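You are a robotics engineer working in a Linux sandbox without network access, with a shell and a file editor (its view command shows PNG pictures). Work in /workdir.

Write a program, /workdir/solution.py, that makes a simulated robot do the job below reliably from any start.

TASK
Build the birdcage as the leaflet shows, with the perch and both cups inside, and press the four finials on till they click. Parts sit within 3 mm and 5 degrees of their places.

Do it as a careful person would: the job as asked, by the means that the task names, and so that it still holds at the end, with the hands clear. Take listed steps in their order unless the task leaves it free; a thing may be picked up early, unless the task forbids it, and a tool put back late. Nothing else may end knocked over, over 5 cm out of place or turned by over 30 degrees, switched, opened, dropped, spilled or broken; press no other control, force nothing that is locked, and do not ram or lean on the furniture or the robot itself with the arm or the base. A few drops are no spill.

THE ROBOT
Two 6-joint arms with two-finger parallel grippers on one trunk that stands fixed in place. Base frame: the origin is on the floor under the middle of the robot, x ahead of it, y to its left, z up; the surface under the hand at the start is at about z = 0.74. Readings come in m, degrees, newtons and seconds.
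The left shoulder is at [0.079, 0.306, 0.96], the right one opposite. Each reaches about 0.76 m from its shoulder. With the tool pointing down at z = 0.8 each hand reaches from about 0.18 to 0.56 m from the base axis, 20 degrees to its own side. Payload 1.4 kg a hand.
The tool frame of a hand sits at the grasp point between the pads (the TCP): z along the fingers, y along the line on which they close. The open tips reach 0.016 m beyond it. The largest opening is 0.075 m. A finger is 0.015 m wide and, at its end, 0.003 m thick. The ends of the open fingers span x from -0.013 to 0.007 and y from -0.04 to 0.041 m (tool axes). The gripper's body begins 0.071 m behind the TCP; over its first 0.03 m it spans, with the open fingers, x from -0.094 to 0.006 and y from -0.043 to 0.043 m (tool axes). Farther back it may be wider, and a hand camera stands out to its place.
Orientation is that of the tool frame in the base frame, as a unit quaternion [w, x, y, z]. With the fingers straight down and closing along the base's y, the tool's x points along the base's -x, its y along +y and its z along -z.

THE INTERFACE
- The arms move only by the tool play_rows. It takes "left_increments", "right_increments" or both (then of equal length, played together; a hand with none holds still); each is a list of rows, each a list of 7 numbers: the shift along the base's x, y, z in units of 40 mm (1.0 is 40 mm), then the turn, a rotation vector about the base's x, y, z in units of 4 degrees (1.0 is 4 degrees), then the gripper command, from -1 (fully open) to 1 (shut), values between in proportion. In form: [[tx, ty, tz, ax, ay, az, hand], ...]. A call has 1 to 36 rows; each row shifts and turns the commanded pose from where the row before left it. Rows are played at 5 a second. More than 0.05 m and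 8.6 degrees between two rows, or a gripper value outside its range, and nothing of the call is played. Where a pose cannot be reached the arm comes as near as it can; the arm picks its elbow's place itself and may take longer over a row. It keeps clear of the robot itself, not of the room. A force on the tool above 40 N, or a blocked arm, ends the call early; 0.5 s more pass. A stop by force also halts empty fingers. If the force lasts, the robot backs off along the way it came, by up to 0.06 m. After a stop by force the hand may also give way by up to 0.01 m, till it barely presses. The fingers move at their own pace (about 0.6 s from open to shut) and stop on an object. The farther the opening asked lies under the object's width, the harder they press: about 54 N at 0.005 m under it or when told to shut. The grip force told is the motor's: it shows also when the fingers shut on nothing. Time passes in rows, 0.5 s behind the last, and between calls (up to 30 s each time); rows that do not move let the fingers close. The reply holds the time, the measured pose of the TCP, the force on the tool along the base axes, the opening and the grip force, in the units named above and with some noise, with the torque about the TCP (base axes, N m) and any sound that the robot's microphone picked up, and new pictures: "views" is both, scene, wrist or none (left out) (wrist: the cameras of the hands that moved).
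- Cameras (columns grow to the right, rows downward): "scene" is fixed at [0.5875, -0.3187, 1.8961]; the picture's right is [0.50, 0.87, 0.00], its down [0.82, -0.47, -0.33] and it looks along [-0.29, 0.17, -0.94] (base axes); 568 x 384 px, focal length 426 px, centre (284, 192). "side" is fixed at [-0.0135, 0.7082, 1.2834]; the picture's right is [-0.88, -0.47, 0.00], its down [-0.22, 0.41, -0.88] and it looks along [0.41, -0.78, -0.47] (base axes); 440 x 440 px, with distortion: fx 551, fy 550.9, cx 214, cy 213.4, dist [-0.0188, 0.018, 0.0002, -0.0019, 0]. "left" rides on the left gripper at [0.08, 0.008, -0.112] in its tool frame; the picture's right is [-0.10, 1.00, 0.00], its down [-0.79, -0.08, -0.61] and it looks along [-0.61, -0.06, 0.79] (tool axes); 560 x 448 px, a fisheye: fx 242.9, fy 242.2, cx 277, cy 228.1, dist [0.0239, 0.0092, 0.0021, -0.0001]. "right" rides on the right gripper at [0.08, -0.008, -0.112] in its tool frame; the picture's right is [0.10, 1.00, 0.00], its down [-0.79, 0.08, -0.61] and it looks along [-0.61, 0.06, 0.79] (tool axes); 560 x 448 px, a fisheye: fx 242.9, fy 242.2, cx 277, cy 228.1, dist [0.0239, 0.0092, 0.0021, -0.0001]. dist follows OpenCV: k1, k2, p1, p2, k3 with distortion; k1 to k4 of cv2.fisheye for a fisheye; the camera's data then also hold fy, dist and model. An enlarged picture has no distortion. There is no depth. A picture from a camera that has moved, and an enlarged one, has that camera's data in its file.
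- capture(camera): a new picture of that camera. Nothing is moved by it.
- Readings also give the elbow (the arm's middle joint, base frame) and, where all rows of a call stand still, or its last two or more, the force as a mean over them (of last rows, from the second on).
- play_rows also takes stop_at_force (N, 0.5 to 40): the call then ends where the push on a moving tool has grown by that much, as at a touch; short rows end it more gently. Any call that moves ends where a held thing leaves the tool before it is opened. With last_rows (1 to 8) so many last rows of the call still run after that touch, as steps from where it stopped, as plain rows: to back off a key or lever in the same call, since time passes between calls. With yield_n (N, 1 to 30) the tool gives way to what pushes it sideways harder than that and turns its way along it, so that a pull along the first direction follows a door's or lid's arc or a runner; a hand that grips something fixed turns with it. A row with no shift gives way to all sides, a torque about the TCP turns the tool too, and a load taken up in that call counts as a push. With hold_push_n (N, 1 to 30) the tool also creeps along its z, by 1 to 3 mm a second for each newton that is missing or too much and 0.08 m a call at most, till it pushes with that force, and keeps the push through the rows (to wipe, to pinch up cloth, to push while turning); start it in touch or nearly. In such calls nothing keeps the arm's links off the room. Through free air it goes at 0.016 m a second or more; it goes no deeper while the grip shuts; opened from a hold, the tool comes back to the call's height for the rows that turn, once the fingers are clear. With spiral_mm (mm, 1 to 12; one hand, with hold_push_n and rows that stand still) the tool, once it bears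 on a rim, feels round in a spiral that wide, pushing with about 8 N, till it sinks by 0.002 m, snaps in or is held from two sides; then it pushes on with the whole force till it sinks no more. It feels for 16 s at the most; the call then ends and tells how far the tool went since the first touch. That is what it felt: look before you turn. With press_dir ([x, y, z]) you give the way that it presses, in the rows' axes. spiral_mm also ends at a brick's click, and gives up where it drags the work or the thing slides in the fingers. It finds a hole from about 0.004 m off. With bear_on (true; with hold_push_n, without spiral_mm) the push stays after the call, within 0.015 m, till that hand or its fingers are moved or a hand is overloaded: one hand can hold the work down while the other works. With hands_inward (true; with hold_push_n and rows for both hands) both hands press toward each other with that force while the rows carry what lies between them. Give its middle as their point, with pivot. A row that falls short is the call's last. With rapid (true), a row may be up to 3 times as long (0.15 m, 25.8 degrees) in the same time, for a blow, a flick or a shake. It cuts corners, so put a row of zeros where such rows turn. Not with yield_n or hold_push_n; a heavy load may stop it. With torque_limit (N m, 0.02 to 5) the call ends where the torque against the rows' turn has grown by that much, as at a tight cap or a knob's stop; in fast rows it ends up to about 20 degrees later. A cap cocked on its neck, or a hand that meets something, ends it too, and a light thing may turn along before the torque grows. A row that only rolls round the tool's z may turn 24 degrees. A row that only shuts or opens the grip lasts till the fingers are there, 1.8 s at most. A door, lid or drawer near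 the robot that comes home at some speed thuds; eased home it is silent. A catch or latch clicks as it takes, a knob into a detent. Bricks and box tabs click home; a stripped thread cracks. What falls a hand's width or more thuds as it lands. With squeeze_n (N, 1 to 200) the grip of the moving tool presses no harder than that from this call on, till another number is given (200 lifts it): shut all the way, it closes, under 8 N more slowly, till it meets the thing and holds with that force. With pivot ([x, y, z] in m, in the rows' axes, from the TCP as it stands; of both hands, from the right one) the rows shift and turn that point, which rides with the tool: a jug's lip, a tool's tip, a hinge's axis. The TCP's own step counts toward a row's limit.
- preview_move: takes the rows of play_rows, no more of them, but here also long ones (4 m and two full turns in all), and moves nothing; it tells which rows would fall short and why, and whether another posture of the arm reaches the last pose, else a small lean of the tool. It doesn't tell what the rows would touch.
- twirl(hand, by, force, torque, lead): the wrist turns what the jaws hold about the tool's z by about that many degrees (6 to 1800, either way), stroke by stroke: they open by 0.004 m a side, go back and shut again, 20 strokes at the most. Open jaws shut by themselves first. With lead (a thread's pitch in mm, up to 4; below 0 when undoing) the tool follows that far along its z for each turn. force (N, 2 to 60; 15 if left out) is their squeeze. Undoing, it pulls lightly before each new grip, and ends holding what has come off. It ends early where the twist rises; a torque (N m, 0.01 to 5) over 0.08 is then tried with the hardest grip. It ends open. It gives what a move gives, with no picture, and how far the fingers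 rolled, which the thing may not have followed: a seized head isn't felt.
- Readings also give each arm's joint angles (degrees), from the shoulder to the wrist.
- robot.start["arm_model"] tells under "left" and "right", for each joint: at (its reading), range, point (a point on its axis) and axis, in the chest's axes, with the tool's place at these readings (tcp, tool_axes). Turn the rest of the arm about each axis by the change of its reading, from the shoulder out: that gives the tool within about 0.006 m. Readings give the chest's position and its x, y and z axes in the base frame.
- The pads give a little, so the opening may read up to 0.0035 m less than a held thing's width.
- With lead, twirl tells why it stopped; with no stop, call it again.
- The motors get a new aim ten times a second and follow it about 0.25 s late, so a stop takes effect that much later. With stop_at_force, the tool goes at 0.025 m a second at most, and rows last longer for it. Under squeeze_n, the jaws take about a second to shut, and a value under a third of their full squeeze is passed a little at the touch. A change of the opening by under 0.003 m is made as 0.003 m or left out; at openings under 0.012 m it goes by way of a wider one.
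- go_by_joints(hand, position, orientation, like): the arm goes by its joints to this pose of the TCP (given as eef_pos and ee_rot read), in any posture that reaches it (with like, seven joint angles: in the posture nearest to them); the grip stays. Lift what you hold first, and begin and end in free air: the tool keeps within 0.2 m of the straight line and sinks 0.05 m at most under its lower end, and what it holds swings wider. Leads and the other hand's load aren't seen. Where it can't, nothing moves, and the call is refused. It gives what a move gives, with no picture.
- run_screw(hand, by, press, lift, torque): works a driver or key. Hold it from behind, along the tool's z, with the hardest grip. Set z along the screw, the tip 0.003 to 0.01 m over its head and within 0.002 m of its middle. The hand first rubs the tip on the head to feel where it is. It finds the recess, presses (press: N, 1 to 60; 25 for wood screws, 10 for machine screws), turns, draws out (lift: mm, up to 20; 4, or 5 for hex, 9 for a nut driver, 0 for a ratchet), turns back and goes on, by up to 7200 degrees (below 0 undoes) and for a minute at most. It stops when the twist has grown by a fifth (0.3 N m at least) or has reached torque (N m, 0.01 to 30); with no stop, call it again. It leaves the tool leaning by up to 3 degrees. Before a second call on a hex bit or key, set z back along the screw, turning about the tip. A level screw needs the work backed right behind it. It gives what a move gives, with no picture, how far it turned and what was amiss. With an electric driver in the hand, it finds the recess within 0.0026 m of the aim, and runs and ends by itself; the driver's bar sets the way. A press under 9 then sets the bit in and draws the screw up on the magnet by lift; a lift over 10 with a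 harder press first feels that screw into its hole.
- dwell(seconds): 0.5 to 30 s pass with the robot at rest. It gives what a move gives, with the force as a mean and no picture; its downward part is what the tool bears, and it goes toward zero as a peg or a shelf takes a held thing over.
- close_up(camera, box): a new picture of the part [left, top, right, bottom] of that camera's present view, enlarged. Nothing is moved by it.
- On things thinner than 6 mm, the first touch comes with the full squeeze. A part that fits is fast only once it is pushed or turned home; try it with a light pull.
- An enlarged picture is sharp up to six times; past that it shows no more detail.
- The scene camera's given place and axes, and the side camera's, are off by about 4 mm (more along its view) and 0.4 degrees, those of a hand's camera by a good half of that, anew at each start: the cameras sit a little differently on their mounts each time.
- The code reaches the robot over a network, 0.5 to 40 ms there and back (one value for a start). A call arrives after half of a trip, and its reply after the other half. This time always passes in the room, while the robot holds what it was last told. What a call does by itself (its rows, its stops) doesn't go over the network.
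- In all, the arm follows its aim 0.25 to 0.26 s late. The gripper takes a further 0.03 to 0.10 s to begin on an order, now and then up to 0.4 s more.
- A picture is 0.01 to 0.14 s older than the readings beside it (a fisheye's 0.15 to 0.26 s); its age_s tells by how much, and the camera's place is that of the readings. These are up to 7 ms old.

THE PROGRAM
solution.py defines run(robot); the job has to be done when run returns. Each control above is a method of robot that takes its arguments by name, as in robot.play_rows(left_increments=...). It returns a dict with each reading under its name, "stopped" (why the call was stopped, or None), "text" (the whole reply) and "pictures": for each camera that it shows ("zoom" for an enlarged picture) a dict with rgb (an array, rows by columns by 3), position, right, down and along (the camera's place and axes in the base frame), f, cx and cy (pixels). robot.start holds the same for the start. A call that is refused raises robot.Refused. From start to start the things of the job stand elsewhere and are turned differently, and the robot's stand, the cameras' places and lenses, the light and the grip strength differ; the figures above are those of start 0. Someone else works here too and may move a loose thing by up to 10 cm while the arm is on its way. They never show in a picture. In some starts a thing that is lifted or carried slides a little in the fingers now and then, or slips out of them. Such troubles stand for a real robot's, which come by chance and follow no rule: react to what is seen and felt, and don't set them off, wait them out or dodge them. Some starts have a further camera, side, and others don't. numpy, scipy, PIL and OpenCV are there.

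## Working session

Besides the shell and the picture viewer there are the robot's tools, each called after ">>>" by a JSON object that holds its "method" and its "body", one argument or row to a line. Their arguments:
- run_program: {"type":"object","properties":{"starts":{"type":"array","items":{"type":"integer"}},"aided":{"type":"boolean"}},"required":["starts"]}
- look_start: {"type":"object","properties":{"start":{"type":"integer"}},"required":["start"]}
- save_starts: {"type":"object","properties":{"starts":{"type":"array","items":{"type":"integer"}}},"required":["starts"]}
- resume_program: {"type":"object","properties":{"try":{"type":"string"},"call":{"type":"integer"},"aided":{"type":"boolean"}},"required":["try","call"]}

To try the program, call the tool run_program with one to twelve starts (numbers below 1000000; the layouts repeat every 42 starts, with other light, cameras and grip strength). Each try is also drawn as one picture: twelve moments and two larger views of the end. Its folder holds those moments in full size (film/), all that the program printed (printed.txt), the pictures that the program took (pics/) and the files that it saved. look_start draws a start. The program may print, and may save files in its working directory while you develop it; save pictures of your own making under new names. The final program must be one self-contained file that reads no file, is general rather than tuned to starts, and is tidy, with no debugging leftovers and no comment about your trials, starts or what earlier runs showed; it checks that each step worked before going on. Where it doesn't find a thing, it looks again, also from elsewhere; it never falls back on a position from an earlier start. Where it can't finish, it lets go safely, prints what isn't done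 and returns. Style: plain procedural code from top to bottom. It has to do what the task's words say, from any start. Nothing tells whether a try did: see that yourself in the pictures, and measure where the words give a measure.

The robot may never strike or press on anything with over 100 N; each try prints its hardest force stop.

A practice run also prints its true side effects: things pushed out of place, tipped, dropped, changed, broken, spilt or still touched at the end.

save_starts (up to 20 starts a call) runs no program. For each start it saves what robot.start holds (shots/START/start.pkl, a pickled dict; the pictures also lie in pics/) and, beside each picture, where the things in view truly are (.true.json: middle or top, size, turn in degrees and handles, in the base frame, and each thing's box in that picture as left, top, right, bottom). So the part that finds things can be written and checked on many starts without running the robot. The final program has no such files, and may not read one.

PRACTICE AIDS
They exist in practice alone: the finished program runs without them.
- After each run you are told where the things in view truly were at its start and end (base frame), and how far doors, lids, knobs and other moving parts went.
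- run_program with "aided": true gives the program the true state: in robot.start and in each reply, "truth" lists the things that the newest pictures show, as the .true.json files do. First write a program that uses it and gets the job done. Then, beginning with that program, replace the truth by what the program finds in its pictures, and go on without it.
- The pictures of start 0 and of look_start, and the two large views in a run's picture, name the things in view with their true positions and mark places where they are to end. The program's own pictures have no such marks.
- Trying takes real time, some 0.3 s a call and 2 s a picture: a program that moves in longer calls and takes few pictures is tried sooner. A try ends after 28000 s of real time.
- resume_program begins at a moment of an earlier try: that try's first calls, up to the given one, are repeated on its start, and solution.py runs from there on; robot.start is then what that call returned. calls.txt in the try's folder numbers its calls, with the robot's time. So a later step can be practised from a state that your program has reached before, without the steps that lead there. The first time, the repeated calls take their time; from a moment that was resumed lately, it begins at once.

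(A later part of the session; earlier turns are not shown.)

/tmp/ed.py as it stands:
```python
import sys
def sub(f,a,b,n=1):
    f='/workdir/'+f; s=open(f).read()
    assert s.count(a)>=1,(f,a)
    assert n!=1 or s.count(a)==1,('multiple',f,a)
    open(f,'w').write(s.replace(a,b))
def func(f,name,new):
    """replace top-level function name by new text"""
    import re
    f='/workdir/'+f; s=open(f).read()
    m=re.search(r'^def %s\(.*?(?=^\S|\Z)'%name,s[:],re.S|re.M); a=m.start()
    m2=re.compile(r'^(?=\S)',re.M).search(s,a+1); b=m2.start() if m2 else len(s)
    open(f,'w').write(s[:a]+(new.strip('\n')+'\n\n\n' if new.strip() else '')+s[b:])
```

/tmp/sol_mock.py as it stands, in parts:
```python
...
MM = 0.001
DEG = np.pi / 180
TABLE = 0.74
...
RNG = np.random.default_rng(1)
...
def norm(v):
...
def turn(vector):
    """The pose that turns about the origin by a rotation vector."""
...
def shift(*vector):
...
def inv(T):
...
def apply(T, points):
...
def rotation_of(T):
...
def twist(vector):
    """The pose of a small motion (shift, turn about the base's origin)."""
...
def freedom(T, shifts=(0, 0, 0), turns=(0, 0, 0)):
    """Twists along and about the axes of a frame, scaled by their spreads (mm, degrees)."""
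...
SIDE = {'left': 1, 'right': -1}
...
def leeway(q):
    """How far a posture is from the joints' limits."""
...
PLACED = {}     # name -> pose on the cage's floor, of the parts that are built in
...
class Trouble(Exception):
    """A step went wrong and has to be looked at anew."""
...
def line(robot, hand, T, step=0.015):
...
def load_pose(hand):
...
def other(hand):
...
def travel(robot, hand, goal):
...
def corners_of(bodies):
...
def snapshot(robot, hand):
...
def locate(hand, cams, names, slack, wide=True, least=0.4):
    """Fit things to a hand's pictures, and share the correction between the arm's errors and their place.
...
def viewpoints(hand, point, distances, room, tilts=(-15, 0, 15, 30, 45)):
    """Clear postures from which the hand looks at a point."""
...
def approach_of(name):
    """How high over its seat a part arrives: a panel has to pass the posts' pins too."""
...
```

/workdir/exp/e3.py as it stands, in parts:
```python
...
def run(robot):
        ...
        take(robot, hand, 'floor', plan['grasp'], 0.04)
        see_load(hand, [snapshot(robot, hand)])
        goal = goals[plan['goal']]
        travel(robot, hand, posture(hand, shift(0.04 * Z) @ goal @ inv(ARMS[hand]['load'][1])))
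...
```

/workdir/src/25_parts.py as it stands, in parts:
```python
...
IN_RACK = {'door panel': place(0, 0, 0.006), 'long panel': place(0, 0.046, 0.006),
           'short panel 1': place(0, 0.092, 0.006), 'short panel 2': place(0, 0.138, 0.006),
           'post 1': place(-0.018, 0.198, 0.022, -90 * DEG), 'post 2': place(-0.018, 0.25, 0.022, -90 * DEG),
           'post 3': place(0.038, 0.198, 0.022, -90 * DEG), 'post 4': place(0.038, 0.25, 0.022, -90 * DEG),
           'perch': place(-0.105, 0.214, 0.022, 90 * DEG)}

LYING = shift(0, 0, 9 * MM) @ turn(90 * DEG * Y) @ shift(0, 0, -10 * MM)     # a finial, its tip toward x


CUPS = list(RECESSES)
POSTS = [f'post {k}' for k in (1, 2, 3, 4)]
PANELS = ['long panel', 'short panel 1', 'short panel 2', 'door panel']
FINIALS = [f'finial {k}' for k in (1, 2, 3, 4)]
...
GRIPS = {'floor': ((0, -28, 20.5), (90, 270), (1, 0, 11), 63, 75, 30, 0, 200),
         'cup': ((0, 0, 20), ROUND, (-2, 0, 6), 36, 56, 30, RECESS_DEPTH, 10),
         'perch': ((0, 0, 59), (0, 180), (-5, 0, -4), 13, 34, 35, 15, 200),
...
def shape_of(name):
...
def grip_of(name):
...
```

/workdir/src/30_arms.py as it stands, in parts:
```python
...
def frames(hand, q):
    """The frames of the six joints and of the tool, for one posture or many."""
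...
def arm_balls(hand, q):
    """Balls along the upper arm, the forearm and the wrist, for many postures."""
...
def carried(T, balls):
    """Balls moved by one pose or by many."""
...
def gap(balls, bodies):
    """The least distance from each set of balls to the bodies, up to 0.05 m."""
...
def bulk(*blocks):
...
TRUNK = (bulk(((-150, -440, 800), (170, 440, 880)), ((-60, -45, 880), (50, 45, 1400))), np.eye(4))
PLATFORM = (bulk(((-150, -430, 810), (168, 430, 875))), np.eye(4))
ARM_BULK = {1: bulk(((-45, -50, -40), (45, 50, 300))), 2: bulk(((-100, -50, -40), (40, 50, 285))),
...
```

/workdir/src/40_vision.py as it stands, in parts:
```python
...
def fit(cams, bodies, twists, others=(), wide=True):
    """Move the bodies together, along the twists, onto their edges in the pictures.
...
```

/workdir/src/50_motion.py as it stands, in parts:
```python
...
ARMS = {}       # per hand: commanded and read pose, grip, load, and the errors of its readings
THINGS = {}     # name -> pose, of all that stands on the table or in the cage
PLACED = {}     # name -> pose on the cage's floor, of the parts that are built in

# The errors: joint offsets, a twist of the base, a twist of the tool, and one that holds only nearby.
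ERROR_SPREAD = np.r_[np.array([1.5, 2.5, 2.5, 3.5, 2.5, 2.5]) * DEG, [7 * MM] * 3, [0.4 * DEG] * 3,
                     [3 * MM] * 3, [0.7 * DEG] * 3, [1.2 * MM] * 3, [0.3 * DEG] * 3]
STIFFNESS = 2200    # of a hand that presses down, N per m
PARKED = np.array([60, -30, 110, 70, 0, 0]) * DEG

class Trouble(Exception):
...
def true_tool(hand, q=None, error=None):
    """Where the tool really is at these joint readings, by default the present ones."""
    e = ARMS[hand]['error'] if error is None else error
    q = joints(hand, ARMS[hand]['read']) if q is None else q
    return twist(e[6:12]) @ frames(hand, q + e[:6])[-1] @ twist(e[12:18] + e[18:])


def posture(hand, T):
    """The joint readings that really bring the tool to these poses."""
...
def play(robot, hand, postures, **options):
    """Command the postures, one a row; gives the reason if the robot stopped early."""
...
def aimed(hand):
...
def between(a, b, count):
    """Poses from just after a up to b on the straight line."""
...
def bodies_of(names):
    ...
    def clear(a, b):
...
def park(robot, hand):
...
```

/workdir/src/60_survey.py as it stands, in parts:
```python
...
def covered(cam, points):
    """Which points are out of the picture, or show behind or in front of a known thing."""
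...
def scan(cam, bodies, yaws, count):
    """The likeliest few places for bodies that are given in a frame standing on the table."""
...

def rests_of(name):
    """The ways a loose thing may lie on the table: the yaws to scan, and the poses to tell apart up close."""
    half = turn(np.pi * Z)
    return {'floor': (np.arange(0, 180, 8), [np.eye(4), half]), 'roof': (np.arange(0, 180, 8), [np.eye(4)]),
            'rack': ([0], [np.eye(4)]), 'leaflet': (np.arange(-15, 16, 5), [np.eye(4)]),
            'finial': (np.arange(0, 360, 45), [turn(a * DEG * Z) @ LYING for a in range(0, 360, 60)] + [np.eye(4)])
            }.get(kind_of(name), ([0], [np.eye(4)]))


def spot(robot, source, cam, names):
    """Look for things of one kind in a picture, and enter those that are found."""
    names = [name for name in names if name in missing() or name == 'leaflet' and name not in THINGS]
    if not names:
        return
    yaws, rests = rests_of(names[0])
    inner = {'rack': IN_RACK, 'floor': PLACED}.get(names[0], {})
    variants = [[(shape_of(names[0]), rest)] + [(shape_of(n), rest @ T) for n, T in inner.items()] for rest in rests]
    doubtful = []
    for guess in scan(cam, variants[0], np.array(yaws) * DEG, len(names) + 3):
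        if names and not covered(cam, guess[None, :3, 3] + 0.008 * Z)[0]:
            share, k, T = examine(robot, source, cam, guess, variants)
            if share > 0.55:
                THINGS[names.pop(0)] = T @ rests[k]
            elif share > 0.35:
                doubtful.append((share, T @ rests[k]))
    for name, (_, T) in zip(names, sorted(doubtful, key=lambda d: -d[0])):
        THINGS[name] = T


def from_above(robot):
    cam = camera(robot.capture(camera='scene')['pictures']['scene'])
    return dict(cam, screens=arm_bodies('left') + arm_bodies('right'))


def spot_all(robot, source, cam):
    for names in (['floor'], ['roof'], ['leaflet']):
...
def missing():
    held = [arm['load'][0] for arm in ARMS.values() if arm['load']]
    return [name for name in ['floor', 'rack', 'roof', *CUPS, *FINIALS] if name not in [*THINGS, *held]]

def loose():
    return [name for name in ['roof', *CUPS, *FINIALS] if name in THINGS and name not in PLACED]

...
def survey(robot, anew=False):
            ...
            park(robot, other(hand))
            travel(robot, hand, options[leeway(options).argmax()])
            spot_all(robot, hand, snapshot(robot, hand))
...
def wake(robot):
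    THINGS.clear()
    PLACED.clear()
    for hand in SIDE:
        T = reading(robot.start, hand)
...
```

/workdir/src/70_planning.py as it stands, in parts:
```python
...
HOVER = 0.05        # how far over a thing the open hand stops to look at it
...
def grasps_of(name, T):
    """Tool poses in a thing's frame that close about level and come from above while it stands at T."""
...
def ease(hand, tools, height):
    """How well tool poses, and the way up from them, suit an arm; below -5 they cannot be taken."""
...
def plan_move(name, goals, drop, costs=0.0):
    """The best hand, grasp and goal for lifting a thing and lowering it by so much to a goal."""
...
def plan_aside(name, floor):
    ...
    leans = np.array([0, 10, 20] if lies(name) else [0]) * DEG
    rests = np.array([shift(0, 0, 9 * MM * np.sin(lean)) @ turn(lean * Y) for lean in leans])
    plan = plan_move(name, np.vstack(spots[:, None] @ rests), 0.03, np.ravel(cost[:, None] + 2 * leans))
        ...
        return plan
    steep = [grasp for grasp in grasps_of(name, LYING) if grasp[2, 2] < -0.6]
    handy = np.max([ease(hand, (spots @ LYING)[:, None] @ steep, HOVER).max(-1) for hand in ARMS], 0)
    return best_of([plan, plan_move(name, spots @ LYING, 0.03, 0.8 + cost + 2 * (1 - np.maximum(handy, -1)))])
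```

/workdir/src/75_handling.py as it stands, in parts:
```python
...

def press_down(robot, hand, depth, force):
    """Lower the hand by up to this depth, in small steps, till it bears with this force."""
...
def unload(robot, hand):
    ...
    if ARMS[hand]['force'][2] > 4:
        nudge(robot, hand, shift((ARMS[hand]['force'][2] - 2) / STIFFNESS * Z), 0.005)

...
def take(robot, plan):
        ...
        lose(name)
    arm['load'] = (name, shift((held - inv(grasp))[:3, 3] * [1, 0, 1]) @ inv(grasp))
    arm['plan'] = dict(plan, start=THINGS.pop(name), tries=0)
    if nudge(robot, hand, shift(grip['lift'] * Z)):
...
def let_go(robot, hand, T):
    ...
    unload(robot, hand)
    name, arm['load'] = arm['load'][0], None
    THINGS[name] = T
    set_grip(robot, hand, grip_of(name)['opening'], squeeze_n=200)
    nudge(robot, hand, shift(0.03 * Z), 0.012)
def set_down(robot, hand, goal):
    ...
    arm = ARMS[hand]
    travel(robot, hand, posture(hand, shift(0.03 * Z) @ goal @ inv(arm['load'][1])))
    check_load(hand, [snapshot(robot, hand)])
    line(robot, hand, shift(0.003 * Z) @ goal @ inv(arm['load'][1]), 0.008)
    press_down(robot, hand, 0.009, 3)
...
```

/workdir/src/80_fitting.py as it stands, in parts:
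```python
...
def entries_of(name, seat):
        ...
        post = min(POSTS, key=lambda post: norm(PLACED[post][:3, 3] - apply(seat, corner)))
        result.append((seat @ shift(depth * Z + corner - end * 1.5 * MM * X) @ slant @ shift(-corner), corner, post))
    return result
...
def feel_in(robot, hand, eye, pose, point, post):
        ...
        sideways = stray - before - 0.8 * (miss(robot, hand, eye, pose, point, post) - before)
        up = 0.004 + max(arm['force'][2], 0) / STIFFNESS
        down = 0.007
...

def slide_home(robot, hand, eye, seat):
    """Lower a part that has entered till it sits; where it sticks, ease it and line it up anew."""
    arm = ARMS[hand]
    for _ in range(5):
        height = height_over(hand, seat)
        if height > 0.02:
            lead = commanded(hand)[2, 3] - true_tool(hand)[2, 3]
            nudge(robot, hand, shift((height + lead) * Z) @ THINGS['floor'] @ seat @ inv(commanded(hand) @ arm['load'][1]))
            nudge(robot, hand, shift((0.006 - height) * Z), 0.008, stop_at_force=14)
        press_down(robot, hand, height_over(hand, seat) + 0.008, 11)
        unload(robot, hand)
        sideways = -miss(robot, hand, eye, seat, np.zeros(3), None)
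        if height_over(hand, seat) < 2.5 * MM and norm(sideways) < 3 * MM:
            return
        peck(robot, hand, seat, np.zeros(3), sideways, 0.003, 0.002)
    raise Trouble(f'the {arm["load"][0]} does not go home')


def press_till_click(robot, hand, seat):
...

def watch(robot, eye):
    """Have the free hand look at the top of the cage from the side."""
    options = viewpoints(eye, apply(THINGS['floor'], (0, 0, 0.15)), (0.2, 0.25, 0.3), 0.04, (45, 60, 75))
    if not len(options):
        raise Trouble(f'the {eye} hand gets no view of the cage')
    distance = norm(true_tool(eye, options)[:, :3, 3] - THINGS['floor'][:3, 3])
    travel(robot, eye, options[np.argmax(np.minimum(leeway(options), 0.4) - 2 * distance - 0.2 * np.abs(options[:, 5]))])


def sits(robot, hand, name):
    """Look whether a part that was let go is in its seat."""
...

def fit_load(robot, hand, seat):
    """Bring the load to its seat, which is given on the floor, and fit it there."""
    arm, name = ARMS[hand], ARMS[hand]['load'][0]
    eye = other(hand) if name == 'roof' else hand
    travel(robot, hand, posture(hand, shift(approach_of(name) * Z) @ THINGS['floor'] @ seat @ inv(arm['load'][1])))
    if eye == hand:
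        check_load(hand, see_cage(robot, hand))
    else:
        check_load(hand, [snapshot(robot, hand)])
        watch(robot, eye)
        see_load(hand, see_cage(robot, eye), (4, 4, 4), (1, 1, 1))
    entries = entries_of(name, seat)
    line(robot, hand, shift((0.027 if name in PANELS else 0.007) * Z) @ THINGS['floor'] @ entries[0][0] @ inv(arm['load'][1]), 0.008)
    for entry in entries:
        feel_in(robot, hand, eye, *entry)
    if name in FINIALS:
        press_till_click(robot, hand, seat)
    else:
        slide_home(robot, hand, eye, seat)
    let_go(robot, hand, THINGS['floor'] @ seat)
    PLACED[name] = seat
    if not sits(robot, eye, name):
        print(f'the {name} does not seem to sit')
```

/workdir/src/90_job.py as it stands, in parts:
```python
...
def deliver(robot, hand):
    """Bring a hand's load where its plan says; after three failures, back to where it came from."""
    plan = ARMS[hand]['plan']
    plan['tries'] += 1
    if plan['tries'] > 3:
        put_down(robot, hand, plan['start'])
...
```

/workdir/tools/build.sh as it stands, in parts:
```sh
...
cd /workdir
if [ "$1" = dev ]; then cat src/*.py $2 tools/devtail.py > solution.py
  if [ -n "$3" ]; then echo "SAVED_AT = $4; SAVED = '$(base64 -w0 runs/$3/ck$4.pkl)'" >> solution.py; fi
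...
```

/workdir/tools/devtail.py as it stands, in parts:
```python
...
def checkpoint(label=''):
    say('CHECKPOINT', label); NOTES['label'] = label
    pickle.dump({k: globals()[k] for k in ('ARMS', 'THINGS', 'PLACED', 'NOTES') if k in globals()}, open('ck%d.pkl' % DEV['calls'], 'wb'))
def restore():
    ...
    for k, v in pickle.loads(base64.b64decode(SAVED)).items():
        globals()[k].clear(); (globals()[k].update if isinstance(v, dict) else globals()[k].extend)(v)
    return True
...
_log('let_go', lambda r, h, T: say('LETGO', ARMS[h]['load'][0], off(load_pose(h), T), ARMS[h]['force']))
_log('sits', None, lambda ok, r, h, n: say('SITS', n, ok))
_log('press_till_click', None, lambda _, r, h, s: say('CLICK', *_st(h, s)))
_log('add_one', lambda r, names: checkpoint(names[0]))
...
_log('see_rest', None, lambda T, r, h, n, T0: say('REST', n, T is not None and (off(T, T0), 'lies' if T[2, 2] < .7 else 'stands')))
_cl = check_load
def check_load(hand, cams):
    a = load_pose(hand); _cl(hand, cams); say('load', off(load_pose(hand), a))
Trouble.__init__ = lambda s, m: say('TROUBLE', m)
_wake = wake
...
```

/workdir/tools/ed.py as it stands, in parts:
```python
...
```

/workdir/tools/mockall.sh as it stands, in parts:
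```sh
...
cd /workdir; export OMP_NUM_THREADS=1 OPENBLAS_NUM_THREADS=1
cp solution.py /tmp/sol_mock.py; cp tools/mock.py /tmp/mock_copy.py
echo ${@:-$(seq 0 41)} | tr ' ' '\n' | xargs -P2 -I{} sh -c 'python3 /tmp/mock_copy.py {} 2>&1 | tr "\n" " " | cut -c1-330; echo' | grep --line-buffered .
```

```bash
cd /workdir; W=130 tools/lg.sh 014_start7 265 281 f | grep -v "examine"; python3 tools/mv.py 014_start7 right 269 281
```

```text
#265 REST finial 4 ('[-.3 -.5 0] [0 0 -.2]', 'lies')
#265 TAKE finial 4 right 2.65 [-13 17 147 20 6 48]>[-12 17 147 20 6 48] to [245 -289 749]/120
#268 REST finial 4 ('[.2 -0 0] [0 -0 -.2]', 'lies')
#270 fit 272 locate<see ['finial'] x2 share .81 n 180 [-0 0 0] [-0 -0 .1]
#273 fit 273 locate<see ['finial'] x2 share .77 n 180 [0 .2 .1] [0 0 .1]
#276 held .0164 [0 0 -1]
#277 fit 274 see_load<check_load ['finial'] x1 share .95 n 43 [-0 .1 -0] [-.1 -.1 -0]
#277 fit 275 see_load<check_load ['finial'] x1 share .92 n 43 [.1 -.1 7.4] [-.1 -0 -0]
#277 fit 276 see_load<check_load ['finial'] x1 share .87 n 42 [.4 -.5 16.1] [-.1 -.1 -.1]
#277 load [-0 .1 -0] [-.1 -.1 -0]
#280 LETGO finial 4 [.2 .9 -.8] [.1 .1 .1] [.5 -3.6 18.8]
271 aim [ 0.   1.2 -1.2] at [0. 0. 0.] rot [0.2 0.3 0.1] F 0.2 0.5 1.8
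274 aim [  0.1   1.4 -23.4] at [ -0.7   1.6 -23.4] rot [0.2 0.3 0.1] F 0.0 -0.6 0.7
275 aim [ -0.1   1.4 -23.4] at [ -1.8   1.4 -23.5] rot [ 0.1 -0.   0.1] F 0.4 0.2 -0.2
276 aim [-0.2  1.5  7. ] at [0.4 1.  5.6] rot [ 0.1 -0.3 -0.1] F 0.0 0.0 -1.0
278 aim [ -0.2   2.3 -20.4] at [  0.1   2.1 -21.2] rot [ 0.  -0.1  0.1] F -2.6 -0.5 1.8
279 aim [ -0.1   2.2 -23.6] at [  0.5   2.7 -22.6] rot [ 0.  -0.1  0.1] F 0.3 0.0 1.1
280 aim [ -0.1   2.2 -26.7] at [  0.    3.1 -24.2] rot [0.1 0.1 0.1] F 0.5 -3.6 18.8
281 aim [ -0.1   2.2 -18.9] at [  0.4   2.8 -19.8] rot [ 0.1 -0.2 -0. ] F 0.0 -1.2 -1.5
```

```bash
cd /workdir; cat > /tmp/b.py <<'E'
exec(open('/workdir/tools/dev.py').read())
np.set_printoptions(precision=1,suppress=True,linewidth=200)
R=[];Fr=[]
for run in ('014_start7','014_start0','014_start20','013_start7','013_start0','013_start20'):
  M=pickle.load(open(f'/workdir/runs/{run}/moves.pkl','rb'))
  for (c0,m0),(c1,m1) in zip(M,M[1:]):
    for h in SIDE:
      A0,R0,F0,_=m0[h];A1,R1,F1,_=m1[h]; d=A1[:3,3]-A0[:3,3]
      if norm(d[:2])<.0006 and -.0035<d[2]<-.001:
        r=norm(R1[:2,3]-[.06,.3*SIDE[h]])
        if F0[2]>4 and F1[2]>F0[2]+1: R.append((r,(F1[2]-F0[2])/-d[2]/1000))
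        if R1[2,3]-R0[2,3]<d[2]*.9: Fr.append(F1[2])
R=np.array(R)
for lo in np.arange(.15,.6,.05):
    k=R[(R[:,0]>lo)&(R[:,0]<lo+.05),1]
    if len(k): print(round(lo,2),len(k),np.percentile(k,[10,50,90]))
print(len(Fr),np.percentile(Fr,[1,10,50,90,99]))
E
python3 /tmp/b.py
```

```text
0.2 1 [2. 2. 2.]
0.3 14 [1.3 2.2 3. ]
0.35 56 [0.9 1.8 2.6]
0.4 9 [1.1 1.5 2.6]
0.45 6 [0.8 1.  1.5]
0.5 13 [0.9 1.2 1.7]
0.55 1 [1.1 1.1 1.1]
214 [-2.1 -0.2  0.7  2.1  5.7]
```

```bash
cd /workdir; cat > /tmp/e1.py <<'E'
exec(open('/workdir/tools/ed.py').read())
sub('src/30_arms.py',"PLATFORM = ","SHOULDERS = (bulk(*[((-10, y - 65, 880), (130, y + 65, 1010)) for y in (-300, 300)]), np.eye(4))\nPLATFORM = ")
sub('src/50_motion.py',"""    e = ARMS[hand]['error']
    return gap(np.concatenate([carried(true_tool(hand, q), balls),
                               carried(twist(e[6:12]), arm_balls(hand, q + e[:6]))], -2), bodies)
""","""    e = ARMS[hand]['error']
    return np.minimum(gap(carried(true_tool(hand, q), balls), bodies + [SHOULDERS]),
                      gap(carried(twist(e[6:12]), arm_balls(hand, q + e[:6])), bodies))
""")
sub('src/50_motion.py',"STIFFNESS = 2200    # of a hand that presses down, N per m\n","")
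sub('src/25_parts.py',"RECESS_DEPTH, 10),","RECESS_DEPTH, 30),")
func('src/75_handling.py','press_down','''
def give(hand):
    """How far the soft joints give for each newton that the hand presses down with."""
    return norm(ARMS[hand]['read'][:2, 3] - frames(hand, aimed(hand))[0][:2, 3]) ** 2 / 270


def press_down(robot, hand, depth, force):
    """Lower the hand by up to this depth, in small steps, till it bears with this force."""
    longest = np.clip(7 * give(hand), 1.5 * MM, 3.5 * MM)
    for step in np.diff(np.linspace(0, depth, int(np.ceil(max(depth, 0) / longest)) + 1)):
        if ARMS[hand]['force'][2] > force:
            break
        if play(robot, hand, posture(hand, between(commanded(hand), shift(-step * Z) @ commanded(hand), 2))):
            break
''')
sub('src/75_handling.py',"(ARMS[hand]['force'][2] - 2) / STIFFNESS * Z","(ARMS[hand]['force'][2] - 2) * give(hand) * Z")
sub('src/80_fitting.py',"max(arm['force'][2], 0) / STIFFNESS","max(arm['force'][2], 0) * give(hand)")
func('src/75_handling.py','see_load','''
def see_load(hand, cams, shifts=(1, 0.4, 1), turns=(0.5, 1, 0.5), drops=()):
    """Find how the load sits between the fingers: about as it was gripped, unless it has clearly slid or swung."""
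    arm, tool = ARMS[hand], true_tool(hand)
    name, screens = arm['load'][0], [PLATFORM] + bodies_of(THINGS)
    pad = tool @ shift(grip_of(name)['pad'])
    T = tool @ arm['gripped']
    found = fit(cams, [(shape_of(name), T)], freedom(pad, shifts, turns), screens)
    for drop in drops or [0] * int(found['share'] < 0.5):
        lower = shift(-drop * Z) @ tool @ arm['gripped']
        slid = fit(cams, [(shape_of(name), lower)], freedom(pad, (3, 0.6, 3), (1.5, 6, 1.5)), screens)
        if slid['share'] > max(found['share'] + 0.15, 0.45):
            found, T = slid, lower
            arm['load'] = (name, inv(tool) @ found['move'] @ T)
    if found['share'] > 0.3:
        arm['load'] = (name, inv(tool) @ found['move'] @ T)
''')
E
grep -n "see_load" src/*.py
```

```text
src/75_handling.py:62:def see_load(hand, cams, shifts=(1, 0.3, 1), turns=(0.5, 1, 0.5), drops=()):
src/75_handling.py:78:    see_load(hand, cams, (1.5, 0.3, 1.5), (0.7, 1.5, 0.7), (0.008, 0.018))
src/80_fitting.py:36:        see_load(hand, cams)
src/80_fitting.py:38:        see_load(hand, cams, (2, 2, 2), (0.7, 0.7, 0.7))
src/80_fitting.py:132:        see_load(hand, see_cage(robot, eye), (4, 4, 4), (1, 1, 1))
```

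```bash
cd /workdir; for r in 014_start7 014_start0 014_start20 013_start7 013_start0 013_start20; do grep "see_load<check_load" runs/$r/dev.txt | sed 's/.*fit \([0-9]*\) .*\[.\(.*\).\] x. share \([0-9.]*\) n \([0-9]*\).*/\1 \3 \4 \2/' | paste - - - | awk -F'\t' '{split($1,a," ");split($2,b," ");split($3,c," "); m=(b[2]>c[2])?b[2]:c[2]; if (m>a[2]+0.025) print}'; done; ls runs/011_start11 | grep pkl; grep -n "post" runs/011_start11/dev.txt | cut -c1-170 | head -12
```

```text
58 0.30 17 finial	59 0.08 19 finial	60 0.45 31 finial
286 0.69 97 seed cup	287 0.72 97 seed cup	288 0.75 97 seed cup
306 0.42 96 seed cup	307 0.46 95 seed cup	308 0.45 95 seed cup
348 0.80 143 post	349 0.80 141 post	350 0.84 141 post
418 0.80 124 long panel	419 0.83 126 long panel	420 0.71 130 long panel
547 0.84 110 short panel	548 0.90 112 short panel	549 0.90 110 short panel
77 0.43 17 finial	78 0.50 17 finial	79 0.24 18 finial
144 0.23 15 finial	145 0.27 15 finial	146 0.19 21 finial
251 0.49 95 seed cup	252 0.52 95 seed cup	253 0.51 97 seed cup
373 0.80 122 short panel	374 0.83 121 short panel	375 0.79 134 short panel
493 0.30 102 door panel	494 0.37 82 door panel	495 0.36 80 door panel
96 0.38 61 finial	97 0.41 61 finial	98 0.43 61 finial
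fits.pkl
state.pkl
187: 234.9 #168 PLAN post 2 left 3.99 [ 11.  20. 104.  49.  -1.  11.] [-52.  16. 109.  49.   5. -37.]
188: 239.6 #170   fit 94 locate<see ['post'] x1 share 0.78 n 1929 [ 0.6  1.2 -1. ] [ 0.3 -0.  -0.3]
189: 241.7 #172   fit 95 locate<see ['post'] x1 share 0.75 n 165 [0.4 0.5 0.2] [ 0.2 -0.  -0.7]
190: 246.6 #177 grip post 2 0.0192 [-0.1  0.2  0.5] [-0.2  0.2  0.1] [-0.7 -0.2 -0.1]
192: 253.5 #180   fit 97 see_load<put_in ['post'] x1 share 0.45 n 150 [-6.2  1.5 -0.9] [0.7 2.6 0.2]
206: 259.8 #188   fit 100 see_load<put_in ['post'] x2 share 0.45 n 216 [-0.8  1.3  0.4] [ 0.6  0.3 -0.1]
221: 265.2 #195   fit 104 see_load<put_in ['post'] x2 share 0.45 n 219 [-0.7  0.2  0.1] [ 0.1  0.2 -0. ]
247: 294.8 #209   fit 106 put_in<run ['post'] x1 share 0.34 n 165 [1.3 0.9 0.7] [ 0.   3.4 -1.2]
248: 294.8 #209 PLAN post 1 left 3.97 [  2.  17. 109.  54.  17. -87.] [-41.  43.  67.  56.   7. -25.]
250: 299.9 #211   fit 107 locate<see ['post'] x1 share 0.79 n 1148 [-0.3 -0.1 -0.8] [-0.1  0.1  0.6]
252: 302.1 #213   fit 108 locate<see ['post'] x1 share 0.78 n 214 [-0.4 -0.  -0.6] [ 0.   0.  -0.1]
258: 306.9 #218 grip post 1 0.0192 [ 0.3 -0.4 -0.2] [ 0.1 -0.2 -0. ] [ 1.9 -0.1  0.2]
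```

```bash
cd /workdir; cat >> /tmp/e1.py <<'E'
func('src/75_handling.py','see_load','''
def see_load(hand, cams, shifts=(1, 0.4, 1), turns=(0.5, 1, 0.5)):
    """Find how the load sits between the fingers: about as it was gripped, unless it has clearly slid or swung."""
    arm, tool = ARMS[hand], true_tool(hand)
    name, screens = arm['load'][0], [PLATFORM] + bodies_of(THINGS)
    pad, T = tool @ shift(grip_of(name)['pad']), tool @ arm['gripped']
    found = fit(cams, [(shape_of(name), T)], freedom(pad, shifts, turns), screens)
    best, pose = found['share'], found['move'] @ T
    for drop in (0.002, 0.01, 0.02) if best < 0.62 else ():
        slid = fit(cams, [(shape_of(name), shift(-drop * Z) @ T)], freedom(pad, (3, 0.6, 3), (1.2, 5, 1.2)), screens)
        if slid['share'] > max(found['share'] + 0.12, best, 0.45) and slid['count'] > 25:
            best, pose = slid['share'], slid['move'] @ shift(-drop * Z) @ T
            arm['gripped'] = inv(tool) @ pose
    if best > 0.3:
        arm['load'] = (name, inv(tool) @ pose)
''')
func('src/75_handling.py','check_load','')
sub('src/75_handling.py',"    check_load(hand, [snapshot(robot, hand)])\n    line(","    see_load(hand, [snapshot(robot, hand)])\n    line(")
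sub('src/75_handling.py',"""    arm['load'] = (name, shift((held - inv(grasp))[:3, 3] * [1, 0, 1]) @ inv(grasp))
""","""    arm['gripped'] = shift((held - inv(grasp))[:3, 3] * [1, 0, 1]) @ inv(grasp)
    arm['load'] = (name, arm['gripped'])
""")
sub('src/80_fitting.py',"end * 1.5 * MM * X","end * 0.8 * MM * X")
func('src/80_fitting.py','slide_home','''
def slide_home(robot, hand, eye, seat):
    """Lower a part that has entered till it sits; where it sticks, ease it and line it up anew."""
    arm, name = ARMS[hand], ARMS[hand]['load'][0]
    for _ in range(4):
        height = height_over(hand, seat)
        if height > 0.02:
            lead = commanded(hand)[2, 3] - true_tool(hand)[2, 3]
            nudge(robot, hand, shift((height + lead) * Z) @ THINGS['floor'] @ seat @ inv(commanded(hand) @ arm['load'][1]))
            nudge(robot, hand, shift((0.006 - height) * Z), 0.008, stop_at_force=14)
        press_down(robot, hand, height_over(hand, seat) + 0.004 + 8 * give(hand), 8)
        if height_over(hand, seat) < (7 if name in PANELS else 3.5) * MM:
            return
        unload(robot, hand)
        sideways = -miss(robot, hand, eye, seat, np.zeros(3), None)
        peck(robot, hand, seat, np.zeros(3), sideways * min(1, 1.5 * MM / (norm(sideways) + 1e-9)), 0.003, 0.002)
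    raise Trouble(f'the {name} does not go home')
''')
func('src/80_fitting.py','press_till_click','''
def press_till_click(robot, hand):
    arm = ARMS[hand]
    for _ in range(20):
        if 'click' in arm['heard'].lower() or arm['force'][2] > 32:
            break
        press_down(robot, hand, 3.5 * MM, 32)
    if 'click' not in arm['heard'].lower():
        raise Trouble(f'the {arm["load"][0]} does not click')
''')
func('src/80_fitting.py','sits','''
def check_seat(robot, eye, name):
    """Look whether a part that was let go is in its seat; if not, it counts as loose again."""
    cams = see_cage(robot, eye)
    screens = bodies_of(other for other in cage() if other != name)
    middle = corners_of(bodies_of([name])).mean(0)
    near = fit(cams, bodies_of([name]), freedom(shift(middle), (1, 1, 1.5), (0.7, 0.7, 1)), screens)
    if near['count'] < 25 or near['share'] > 0.5 and norm(apply(near['move'], middle) - middle) < 3 * MM:
        return
    far = max((fit(cams, bodies_of([name]), freedom(shift(middle), (2, 2, 4), (7, 7, 3)), screens) for _ in range(3)),
              key=lambda found: found['share'])
    off = norm(apply(far['move'], middle) - middle) > 3 * MM or norm(rotation_of(far['move'])) > 5 * DEG
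    if off and far['share'] > 0.5 or max(near['share'], far['share']) < 0.25:
        del PLACED[name]
        THINGS[name] = far['move'] @ THINGS[name]
        if far['share'] <= 0.5:
            del THINGS[name]
        raise Trouble(f'the {name} does not sit right')
''')
func('src/80_fitting.py','watch','''
def watch(robot, eye):
    """Have the free hand look at the top of the cage from the side; false if it cannot."""
    options = viewpoints(eye, apply(THINGS['floor'], (0, 0, 0.15)), (0.2, 0.25, 0.3), 0.04, (45, 60, 75))
    if len(options):
        distance = norm(true_tool(eye, options)[:, :3, 3] - THINGS['floor'][:3, 3])
        score = np.minimum(leeway(options), 0.4) - 2 * distance - 0.2 * np.abs(options[:, 5])
        travel(robot, eye, options[np.argmax(score + RNG.normal(size=len(score)) * 0.02)])
    return len(options) > 0
''')
func('src/80_fitting.py','fit_load','''
def fit_load(robot, hand, seat):
    """Bring the load to its seat, which is given on the floor, and fit it there."""
    arm, name = ARMS[hand], ARMS[hand]['load'][0]
    travel(robot, hand, posture(hand, shift(approach_of(name) * Z) @ THINGS['floor'] @ seat @ inv(arm['load'][1])))
    eye = other(hand) if name == 'roof' and watch(robot, other(hand)) else hand
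    if eye == hand:
        see_load(hand, see_cage(robot, hand))
    else:
        see_load(hand, [snapshot(robot, hand)])
        arm['gripped'] = arm['load'][1]
        see_load(hand, see_cage(robot, eye), (4, 4, 4), (1, 1, 1))
        arm['gripped'] = arm['load'][1]
    entries = entries_of(name, seat)
    above = shift((0.027 if name in PANELS else 0.007) * Z) @ THINGS['floor'] @ entries[0][0]
    line(robot, hand, above @ inv(arm['load'][1]), 0.008)
    arm['heard'] = ''
    for entry in entries:
        feel_in(robot, hand, eye, *entry)
    if name in FINIALS:
        press_till_click(robot, hand)
    else:
        slide_home(robot, hand, eye, seat)
    let_go(robot, hand, THINGS['floor'] @ seat)
    PLACED[name] = seat
    check_seat(robot, eye, name)
''')
sub('tools/devtail.py',"_log('sits', None, lambda ok, r, h, n: say('SITS', n, ok))","_log('check_seat', None, lambda ok, r, h, n: say('SITS', n))")
sub('tools/devtail.py',"lambda _, r, h, s: say('CLICK', *_st(h, s))","lambda _, r, h: say('CLICK', *_st(h, ARMS[h]['plan']['seat']))")
sub('tools/devtail.py',"""_cl = check_load
def check_load(hand, cams):
    a = load_pose(hand); _cl(hand, cams); say('load', off(load_pose(hand), a))
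""","""_cl = see_load
def see_load(hand, *a):
    g = ARMS[hand]['gripped']; _cl(hand, *a)
    if ARMS[hand]['gripped'] is not g: say('SLID', ARMS[hand]['load'][0], off(load_pose(hand), true_tool(hand) @ g))
""")
E
python3 /tmp/e1.py
```

```text
(no output)
```

```bash
cd /workdir; cat > /tmp/e1.py <<'E'
exec(open('/workdir/tools/ed.py').read())
sub('src/25_parts.py',"""
LYING = shift(0, 0, 9 * MM) @ turn(90 * DEG * Y) @ shift(0, 0, -10 * MM)     # a finial, its tip toward x

""","")
open('/workdir/src/25_parts.py','a').write('''
def lying(name):
    """A round part on its side, with its top toward x."""
    grip = grip_of(name)
    return shift(grip['width'] / 2 * Z) @ turn(90 * DEG * Y) @ shift(-grip['point'])


''')
sub('src/50_motion.py',"""that are built in
""","""that are built in
FALLEN = set()  # names of the things that have got out of hand, and may lie any way up
""")
sub('src/50_motion.py',"""            name, arm['load'] = arm['load'][0], None
            raise""","""            name, arm['load'] = arm['load'][0], None
            FALLEN.add(name)
            raise""")
func('src/60_survey.py','rests_of','''
def rests_of(name):
    """The ways a loose thing may lie on the table: the yaws to scan, and the poses to tell apart up close."""
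    if name in FINIALS or name in CUPS and name in FALLEN:
        return np.arange(0, 360, 45), [turn(a * DEG * Z) @ lying(name) for a in range(0, 360, 60)] + [np.eye(4)]
    yaws = {'floor': np.arange(0, 180, 8), 'roof': np.arange(0, 180, 8), 'leaflet': np.arange(-15, 16, 5)}
    return yaws.get(name, [0]), [np.eye(4)] + [turn(np.pi * Z)] * (name == 'floor')
''')
func('src/60_survey.py','spot','''
def spot(robot, source, cam, names):
    """Look for things of one kind in a picture, and enter those that are found."""
    names = [name for name in names if name in missing() or name == 'leaflet' and name not in THINGS]
    if not names:
        return
    yaws, rests = rests_of(names[0])
    inner = {'rack': IN_RACK, 'floor': PLACED}.get(names[0], {})
    variants = [[(shape_of(names[0]), rest)] + [(shape_of(n), rest @ T) for n, T in inner.items()] for rest in rests]
    doubtful = []
    for guess in scan(cam, variants[0], np.array(yaws) * DEG, len(names) + 3):
        if names and not covered(cam, guess[None, :3, 3] + 0.008 * Z)[0]:
            share, k, T = examine(robot, source, cam, guess, variants)
            if share > 0.55 and vacant(T):
                THINGS[names.pop(0)] = T @ rests[k]
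            elif share > 0.35:
                doubtful.append((share, T, rests[k]))
    for _, T, rest in sorted(doubtful, key=lambda d: -d[0]):
        if names and vacant(T):
            THINGS[names.pop(0)] = T @ rest


def vacant(T):
    """Whether no known thing takes up this spot on the table."""
    return gap(carried(T, np.array([[0, 0, 0.008, 0.0]])), bodies_of(THINGS)) > 3 * MM
''')
sub('src/60_survey.py',"if name in THINGS and name not in PLACED]","if name in THINGS and THINGS[name][2, 3] < TABLE + 0.02\n            and name not in PLACED]")
sub('src/60_survey.py',"['floor', 'rack', 'roof', *CUPS, *FINIALS] if name not in","['floor', 'rack', 'roof', *IN_RACK, *CUPS, *FINIALS] if name not in")
sub('src/60_survey.py',"    THINGS.clear()\n    PLACED.clear()\n","    for table in (THINGS, PLACED, FALLEN):\n        table.clear()\n")
sub('src/60_survey.py',"options[leeway(options).argmax()]","options[np.argmax(leeway(options) + RNG.normal(size=len(options)) * 0.1)]")
sub('src/70_planning.py',"shift(0, 0, 9 * MM * np.sin(lean))","shift(lying(name)[2, 3] * np.sin(lean) * Z)")
sub('src/70_planning.py',"""    steep = [grasp for grasp in grasps_of(name, LYING) if grasp[2, 2] < -0.6]
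    handy = np.max([ease(hand, (spots @ LYING)[:, None] @ steep, HOVER).max(-1) for hand in ARMS], 0)
    return best_of([plan, plan_move(name, spots @ LYING, 0.03, 0.8 + cost + 2 * (1 - np.maximum(handy, -1)))])
""","""    grasps, laid = grasps_of(name, lying(name)), spots @ lying(name)
    grasps = grasps[(rests[-1] @ grasps)[:, 2, 2] < -0.55]
    handy = np.max([np.minimum(ease(hand, laid[:, None] @ grasps, HOVER),
                               ease(hand, (spots @ rests[-1])[:, None] @ grasps, 0.03)).max(-1) for hand in ARMS], 0)
    cost += 2 * (1 - np.maximum(handy, -1)) + (norm(spots[:, :3, 3] - THINGS[name][:3, 3]) < 0.05)
    return best_of([plan, plan_move(name, laid, 0.03, cost)])


""")
sub('src/75_handling.py',"    if name in FINIALS:\n        expected","    if name in loose() and len(rests_of(name)[1]) > 1:\n        expected")
sub('src/75_handling.py',"""    travel(robot, hand, posture(hand, shift(0.03 * Z) @ goal @ inv(arm['load'][1])))
    see_load(hand, [snapshot(robot, hand)])
""","""    travel(robot, hand, posture(hand, shift(0.035 * Z) @ goal @ inv(arm['load'][1])))
    cams = [snapshot(robot, hand)]
    if arm['load'][0] in IN_RACK:
        locate(hand, cams, [name for name in ['rack', *IN_RACK] if name in THINGS and name not in PLACED], 0.5)
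    see_load(hand, cams)
""")
sub('src/90_job.py',"if plan['tries'] > 3:","if plan['tries'] > 4:")
sub('src/90_job.py',"after three failures","after four failures")
func('src/90_job.py','run','''
def withdraw(robot):
    """Put back whatever the hands still hold, and take them clear."""
    for hand, arm in ARMS.items():
        for _ in range(3):
            with contextlib.suppress(Trouble, robot.Refused):
                draw_back(robot, hand)
                if arm['load']:
                    set_down(robot, hand, arm['plan']['start'])
                park(robot, hand)
                break


def run(robot):
    wake(robot)
    try:
        persist(robot, learn_arms)
        persist(robot, lay_floor, work_place(), dict.fromkeys(FINIALS + CUPS, 0))
        for step in STEPS:
            persist(robot, add_one, step)
    except Trouble as trouble:
        print(f'Given up: {trouble}. Not fitted:', ', '.join(name for name in sum(STEPS, []) if name not in PLACED))
    withdraw(robot)
''')
sub('tools/devtail.py',"('ARMS', 'THINGS', 'PLACED', 'NOTES')","('ARMS', 'THINGS', 'PLACED', 'NOTES', 'FALLEN')")
sub('tools/devtail.py',"isinstance(v, dict) else globals()","isinstance(v, (dict, set)) else globals()")
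sub('tools/mock.py',"T@LYING","T@lying('finial')",2)
E
python3 /tmp/e1.py; grep -n "LYING\|STIFFNESS\|check_load" src/*.py tools/*.py; tools/build.sh dev; time tools/mockall.sh 7 2
```

```text
1964 solution.py
start 2: Given up: the floor cannot be brought to its place. Not fitted: seed cup, water cup, perch, post 1, post 2, post 3, post 4, long panel, short panel 1, short panel 2, door panel, roof, finial 1, finial 2, finial 3, finial 4 clock 169.00000000000009 calls 120 cpu 38 takes 5 [300. 100. 740.]/-90 
start 7: clock 715.1999999999975 calls 581 cpu 51 takes 23 [320.  -0. 740.]/0 
real	0m53.888s
user	1m29.505s
sys	0m1.304s
```

```bash
cd /workdir; python3 tools/mock.py -v 2 2>&1 | cut -c1-150 | head -40
```

```text
start 2: floor [0.533 0.015 0.74 ] -158.0
roof [ 0.376 -0.412  0.74 ] 72.0
leaflet [0.695 0.031 0.74 ] 0.0
rack [0.505 0.171 0.74 ] 0.0
water cup [ 0.295 -0.091  0.74 ] -116.0
finial 1 [ 0.3648 -0.1096  0.749 ] -55.0
finial 2 [ 0.4446 -0.252   0.749 ] -94.0
finial 3 [ 0.5125 -0.235   0.749 ] -146.0
finial 4 [ 0.3119 -0.2458  0.749 ] -33.4
seed cup [ 0.567 -0.174  0.74 ] -155.0
WORK [300. 100. 740.]/-90
TAKE finial 1 right 2.66 [ 15.  45. 102.  40.  19.  69.]>[ 42.  28. 138.  -6. -47.  64.] to [ 360. -160.  743.]/-30
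held 0.018 [0 0 0]
LETGO finial 1 [ 0.  0. -6.] [ 0. -0. -0.] [0 0 0]
TAKE finial 2 right 2.60 [ -6.  42. 104.  36.  40. -93.]>[ -4.  47. 104.  31.  30.  86.] to [ 440. -200.  743.]/90
held 0.018 [0 0 0]
LETGO finial 2 [ 0. -0. -6.] [ 0. -0. -0.] [0 0 0]
TAKE finial 3 right 2.29 [  3.  38. 113.  -2.  17. -26.]>[-14.  67.  64.  58.  34.  73.] to [ 520. -280.  743.]/90
held 0.018 [0 0 0]
LETGO finial 3 [ 0. -0. -6.] [-0. -0. -0.] [0 0 0]
TAKE finial 4 right 3.32 [  9.  21. 136.  16.  -7.  42.]>[ 27.  17. 142.  16.   9. -62.] to [ 280. -209.  749.]/90
held 0.018 [0 0 0]
LETGO finial 4 [ 0.  0. -6.] [ 0. -0.  0.] [0 0 0]
TAKE finial 4 left 2.29 [-63.  54.  81.  13. -15.  22.]>[-19.  44. 117.  46.  22.  36.] to [280. 320. 743.]/120
!! play_rows None ['click']
held 0.018 [0 0 0]
!! play_rows None ['click']
!! play_rows None ['click']
!! play_rows None ['click']
!! play_rows None ['click']
!! play_rows None ['click']
!! play_rows None ['click']
!! play_rows None ['click']
!! play_rows None ['click']
LETGO finial 4 [ 0.  0. -6.] [-0. -0. -0.] [0 0 0]
TROUBLE the floor cannot be brought to its place
TROUBLE the floor cannot be brought to its place
TROUBLE the floor cannot be brought to its place
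TROUBLE the floor cannot be brought to its place
TROUBLE the floor cannot be brought to its place
```

```bash
cd /workdir; (tools/mockall.sh $(seq 0 41 | grep -v '^[27]$') > /tmp/mockall.txt 2>&1 &) ; sleep 575; wc -l /tmp/mockall.txt
```

```text
21 /tmp/mockall.txt
```

```bash
sleep 560; sed 's/clock.*calls//; s/Not fitted:.*finial 4//' /tmp/mockall.txt | cut -c1-150
```

```text
start 0:  541 cpu 49 takes 21 [320. -60. 740.]/0 
start 1:  543 cpu 50 takes 21 [320.  -0. 740.]/0 
start 3:  595 cpu 41 takes 23 [300.  80. 740.]/90 
start 4:  604 cpu 73 takes 24 [ 320. -100.  740.]/0 
start 5:  587 cpu 57 takes 23 [320. -80. 740.]/0 
start 6:  583 cpu 49 takes 22 [300.  80. 740.]/-90 
start 8:  605 cpu 59 takes 24 [320. -60. 740.]/0 
start 9:  567 cpu 79 takes 22 [ 320. -100.  740.]/0 
start 10:  539 cpu 49 takes 21 [320.  20. 740.]/0 
start 12:  577 cpu 41 takes 23 [320.  40. 740.]/0 
start 11:  540 cpu 48 takes 21 [320.  -0. 740.]/0 
start 13:  582 cpu 50 takes 23 [320. -60. 740.]/0 
start 14:  549 cpu 64 takes 21 [ 320. -100.  740.]/0 
start 15:  583 cpu 40 takes 22 [300. 100. 740.]/-90 
start 16:  555 cpu 48 takes 22 [320.  -0. 740.]/0 
start 17:  585 cpu 41 takes 22 [300. 100. 740.]/-90 
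start 18:  613 cpu 42 takes 24 [300. 100. 740.]/90 
start 19:  590 cpu 52 takes 23 [320. -80. 740.]/0 
start 20:  555 cpu 37 takes 22 [320.  20. 740.]/180 
start 21:  581 cpu 48 takes 22 [300.  80. 740.]/-90 
start 22:  623 cpu 47 takes 24 [300.  80. 740.]/90 
start 24:  556 cpu 44 takes 22 [320. -60. 740.]/0 
start 23:  622 cpu 53 takes 25 [320.  -0. 740.]/0 
start 25:  577 cpu 37 takes 23 [320.  20. 740.]/0 
start 26:  536 cpu 44 takes 21 [320.  20. 740.]/180 
start 27:  628 cpu 41 takes 24 [300. 100. 740.]/-90 finial 1:0.0 
start 28:  635 cpu 39 takes 25 [300.  80. 740.]/90 
start 30:  590 cpu 31 takes 22 [300.  80. 740.]/-90 
start 29:  575 cpu 44 takes 23 [320.  20. 740.]/0 
start 32:  581 cpu 43 takes 22 [300.  80. 740.]/-90 
start 31:  581 cpu 48 takes 23 [320.  20. 740.]/0 
start 34:  598 cpu 35 takes 23 [300.  80. 740.]/-90 
start 33:  538 cpu 45 takes 21 [320. -60. 740.]/0 
start 35:  633 cpu 43 takes 25 [300.  80. 740.]/-90 
start 36:  552 cpu 52 takes 22 [320.  20. 740.]/180 water cup:2.5 
start 37:  573 cpu 53 takes 23 [320. -60. 740.]/0 finial 2:0.7 
start 38:  544 cpu 47 takes 21 [320.  20. 740.]/0 
start 39:  590 cpu 41 takes 24 [320.  40. 740.]/0 
start 40:  556 cpu 38 takes 22 [340.  -0. 740.]/0 
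start 41:  608 cpu 79 takes 24 [ 320. -100.  740.]/0 
```

```bash
cd /workdir; tools/build.sh dev "" 014_start7 1030
```

```text
1965 solution.py
```

>>> {"method": "resume_program", "body": {
  "try": "014_start7",
  "call": 1030
}}

```text
start 7: the program ran to its end; ended at 1705 s after 292 calls; force stops 3, the hardest at 60 N; side effects: aviary roof is still touched; aviary finial is still touched; aviary post does not stay where it was left; aviary back does not stay where it was left; aviary perch does not stay where it was left; picture: runs/015_start7/film.png
truly, at the start (base frame, m): cage floor middle [0.396, -0.065, 0.752], turned -94.0 degrees; grooved post middle [0.387, 0.371, 0.829], turned -90.0 degrees; grooved post middle [0.443, 0.371, 0.829], turned -90.0 degrees; grooved post middle [0.387, 0.319, 0.829], turned -90.0 degrees; grooved post middle [0.443, 0.319, 0.829], turned -90.0 degrees; perch middle [0.3, 0.335, 0.787], turned -90.0 degrees; seed cup middle [0.258, 0.037, 0.756], turned 40.0 degrees; water cup middle [0.421, -0.288, 0.756], turned -167.0 degrees; short panel middle [0.405, 0.259, 0.81], turned 0.0 degrees; short panel middle [0.405, 0.213, 0.81], turned 0.0 degrees; long plain panel middle [0.405, 0.167, 0.81], turned 0.0 degrees; door panel middle [0.405, 0.121, 0.81], turned 0.0 degrees; cage roof middle [0.54, -0.484, 0.78], turned -66.0 degrees; finial middle [0.225, -0.289, 0.749], turned -140.0 degrees; finial middle [0.434, -0.223, 0.749], turned -85.0 degrees; finial middle [0.536, -0.055, 0.749], turned -148.0 degrees
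truly, at the end (base frame, m): cage floor middle [0.469, -0.032, 0.762], turned 23.0 degrees; grooved post middle [0.531, 0.05, 0.853], turned -157.0 degrees; grooved post middle [0.583, -0.069, 0.835], turned 113.0 degrees; grooved post middle [0.418, -0.14, 0.832], turned 23.0 degrees; grooved post middle [0.365, -0.022, 0.848], turned -67.0 degrees; perch middle [0.464, -0.02, 0.801], turned -157.0 degrees; seed cup middle [0.435, -0.079, 0.778], turned 49.0 degrees; water cup middle [0.527, -0.042, 0.782], turned -145.0 degrees; short panel middle [0.556, -0.007, 0.839], turned -66.0 degrees; short panel middle [0.391, -0.081, 0.839], turned -66.0 degrees; long plain panel middle [0.447, 0.015, 0.846], turned 24.0 degrees; door panel middle [0.499, -0.104, 0.83], turned 24.0 degrees; cage roof middle [0.48, -0.064, 0.948], turned 24.0 degrees; finial middle [0.244, -0.284, 0.749], turned 32.0 degrees; finial middle [0.318, -0.245, 0.752], turned -92.0 degrees; finial middle [0.424, -0.155, 0.914], turned 33.0 degrees
Given up: the finial 1 does not click. Not fitted: finial 1, finial 2, finial 3, finial 4
clock 1705.2 calls 1322 cpu 124
```

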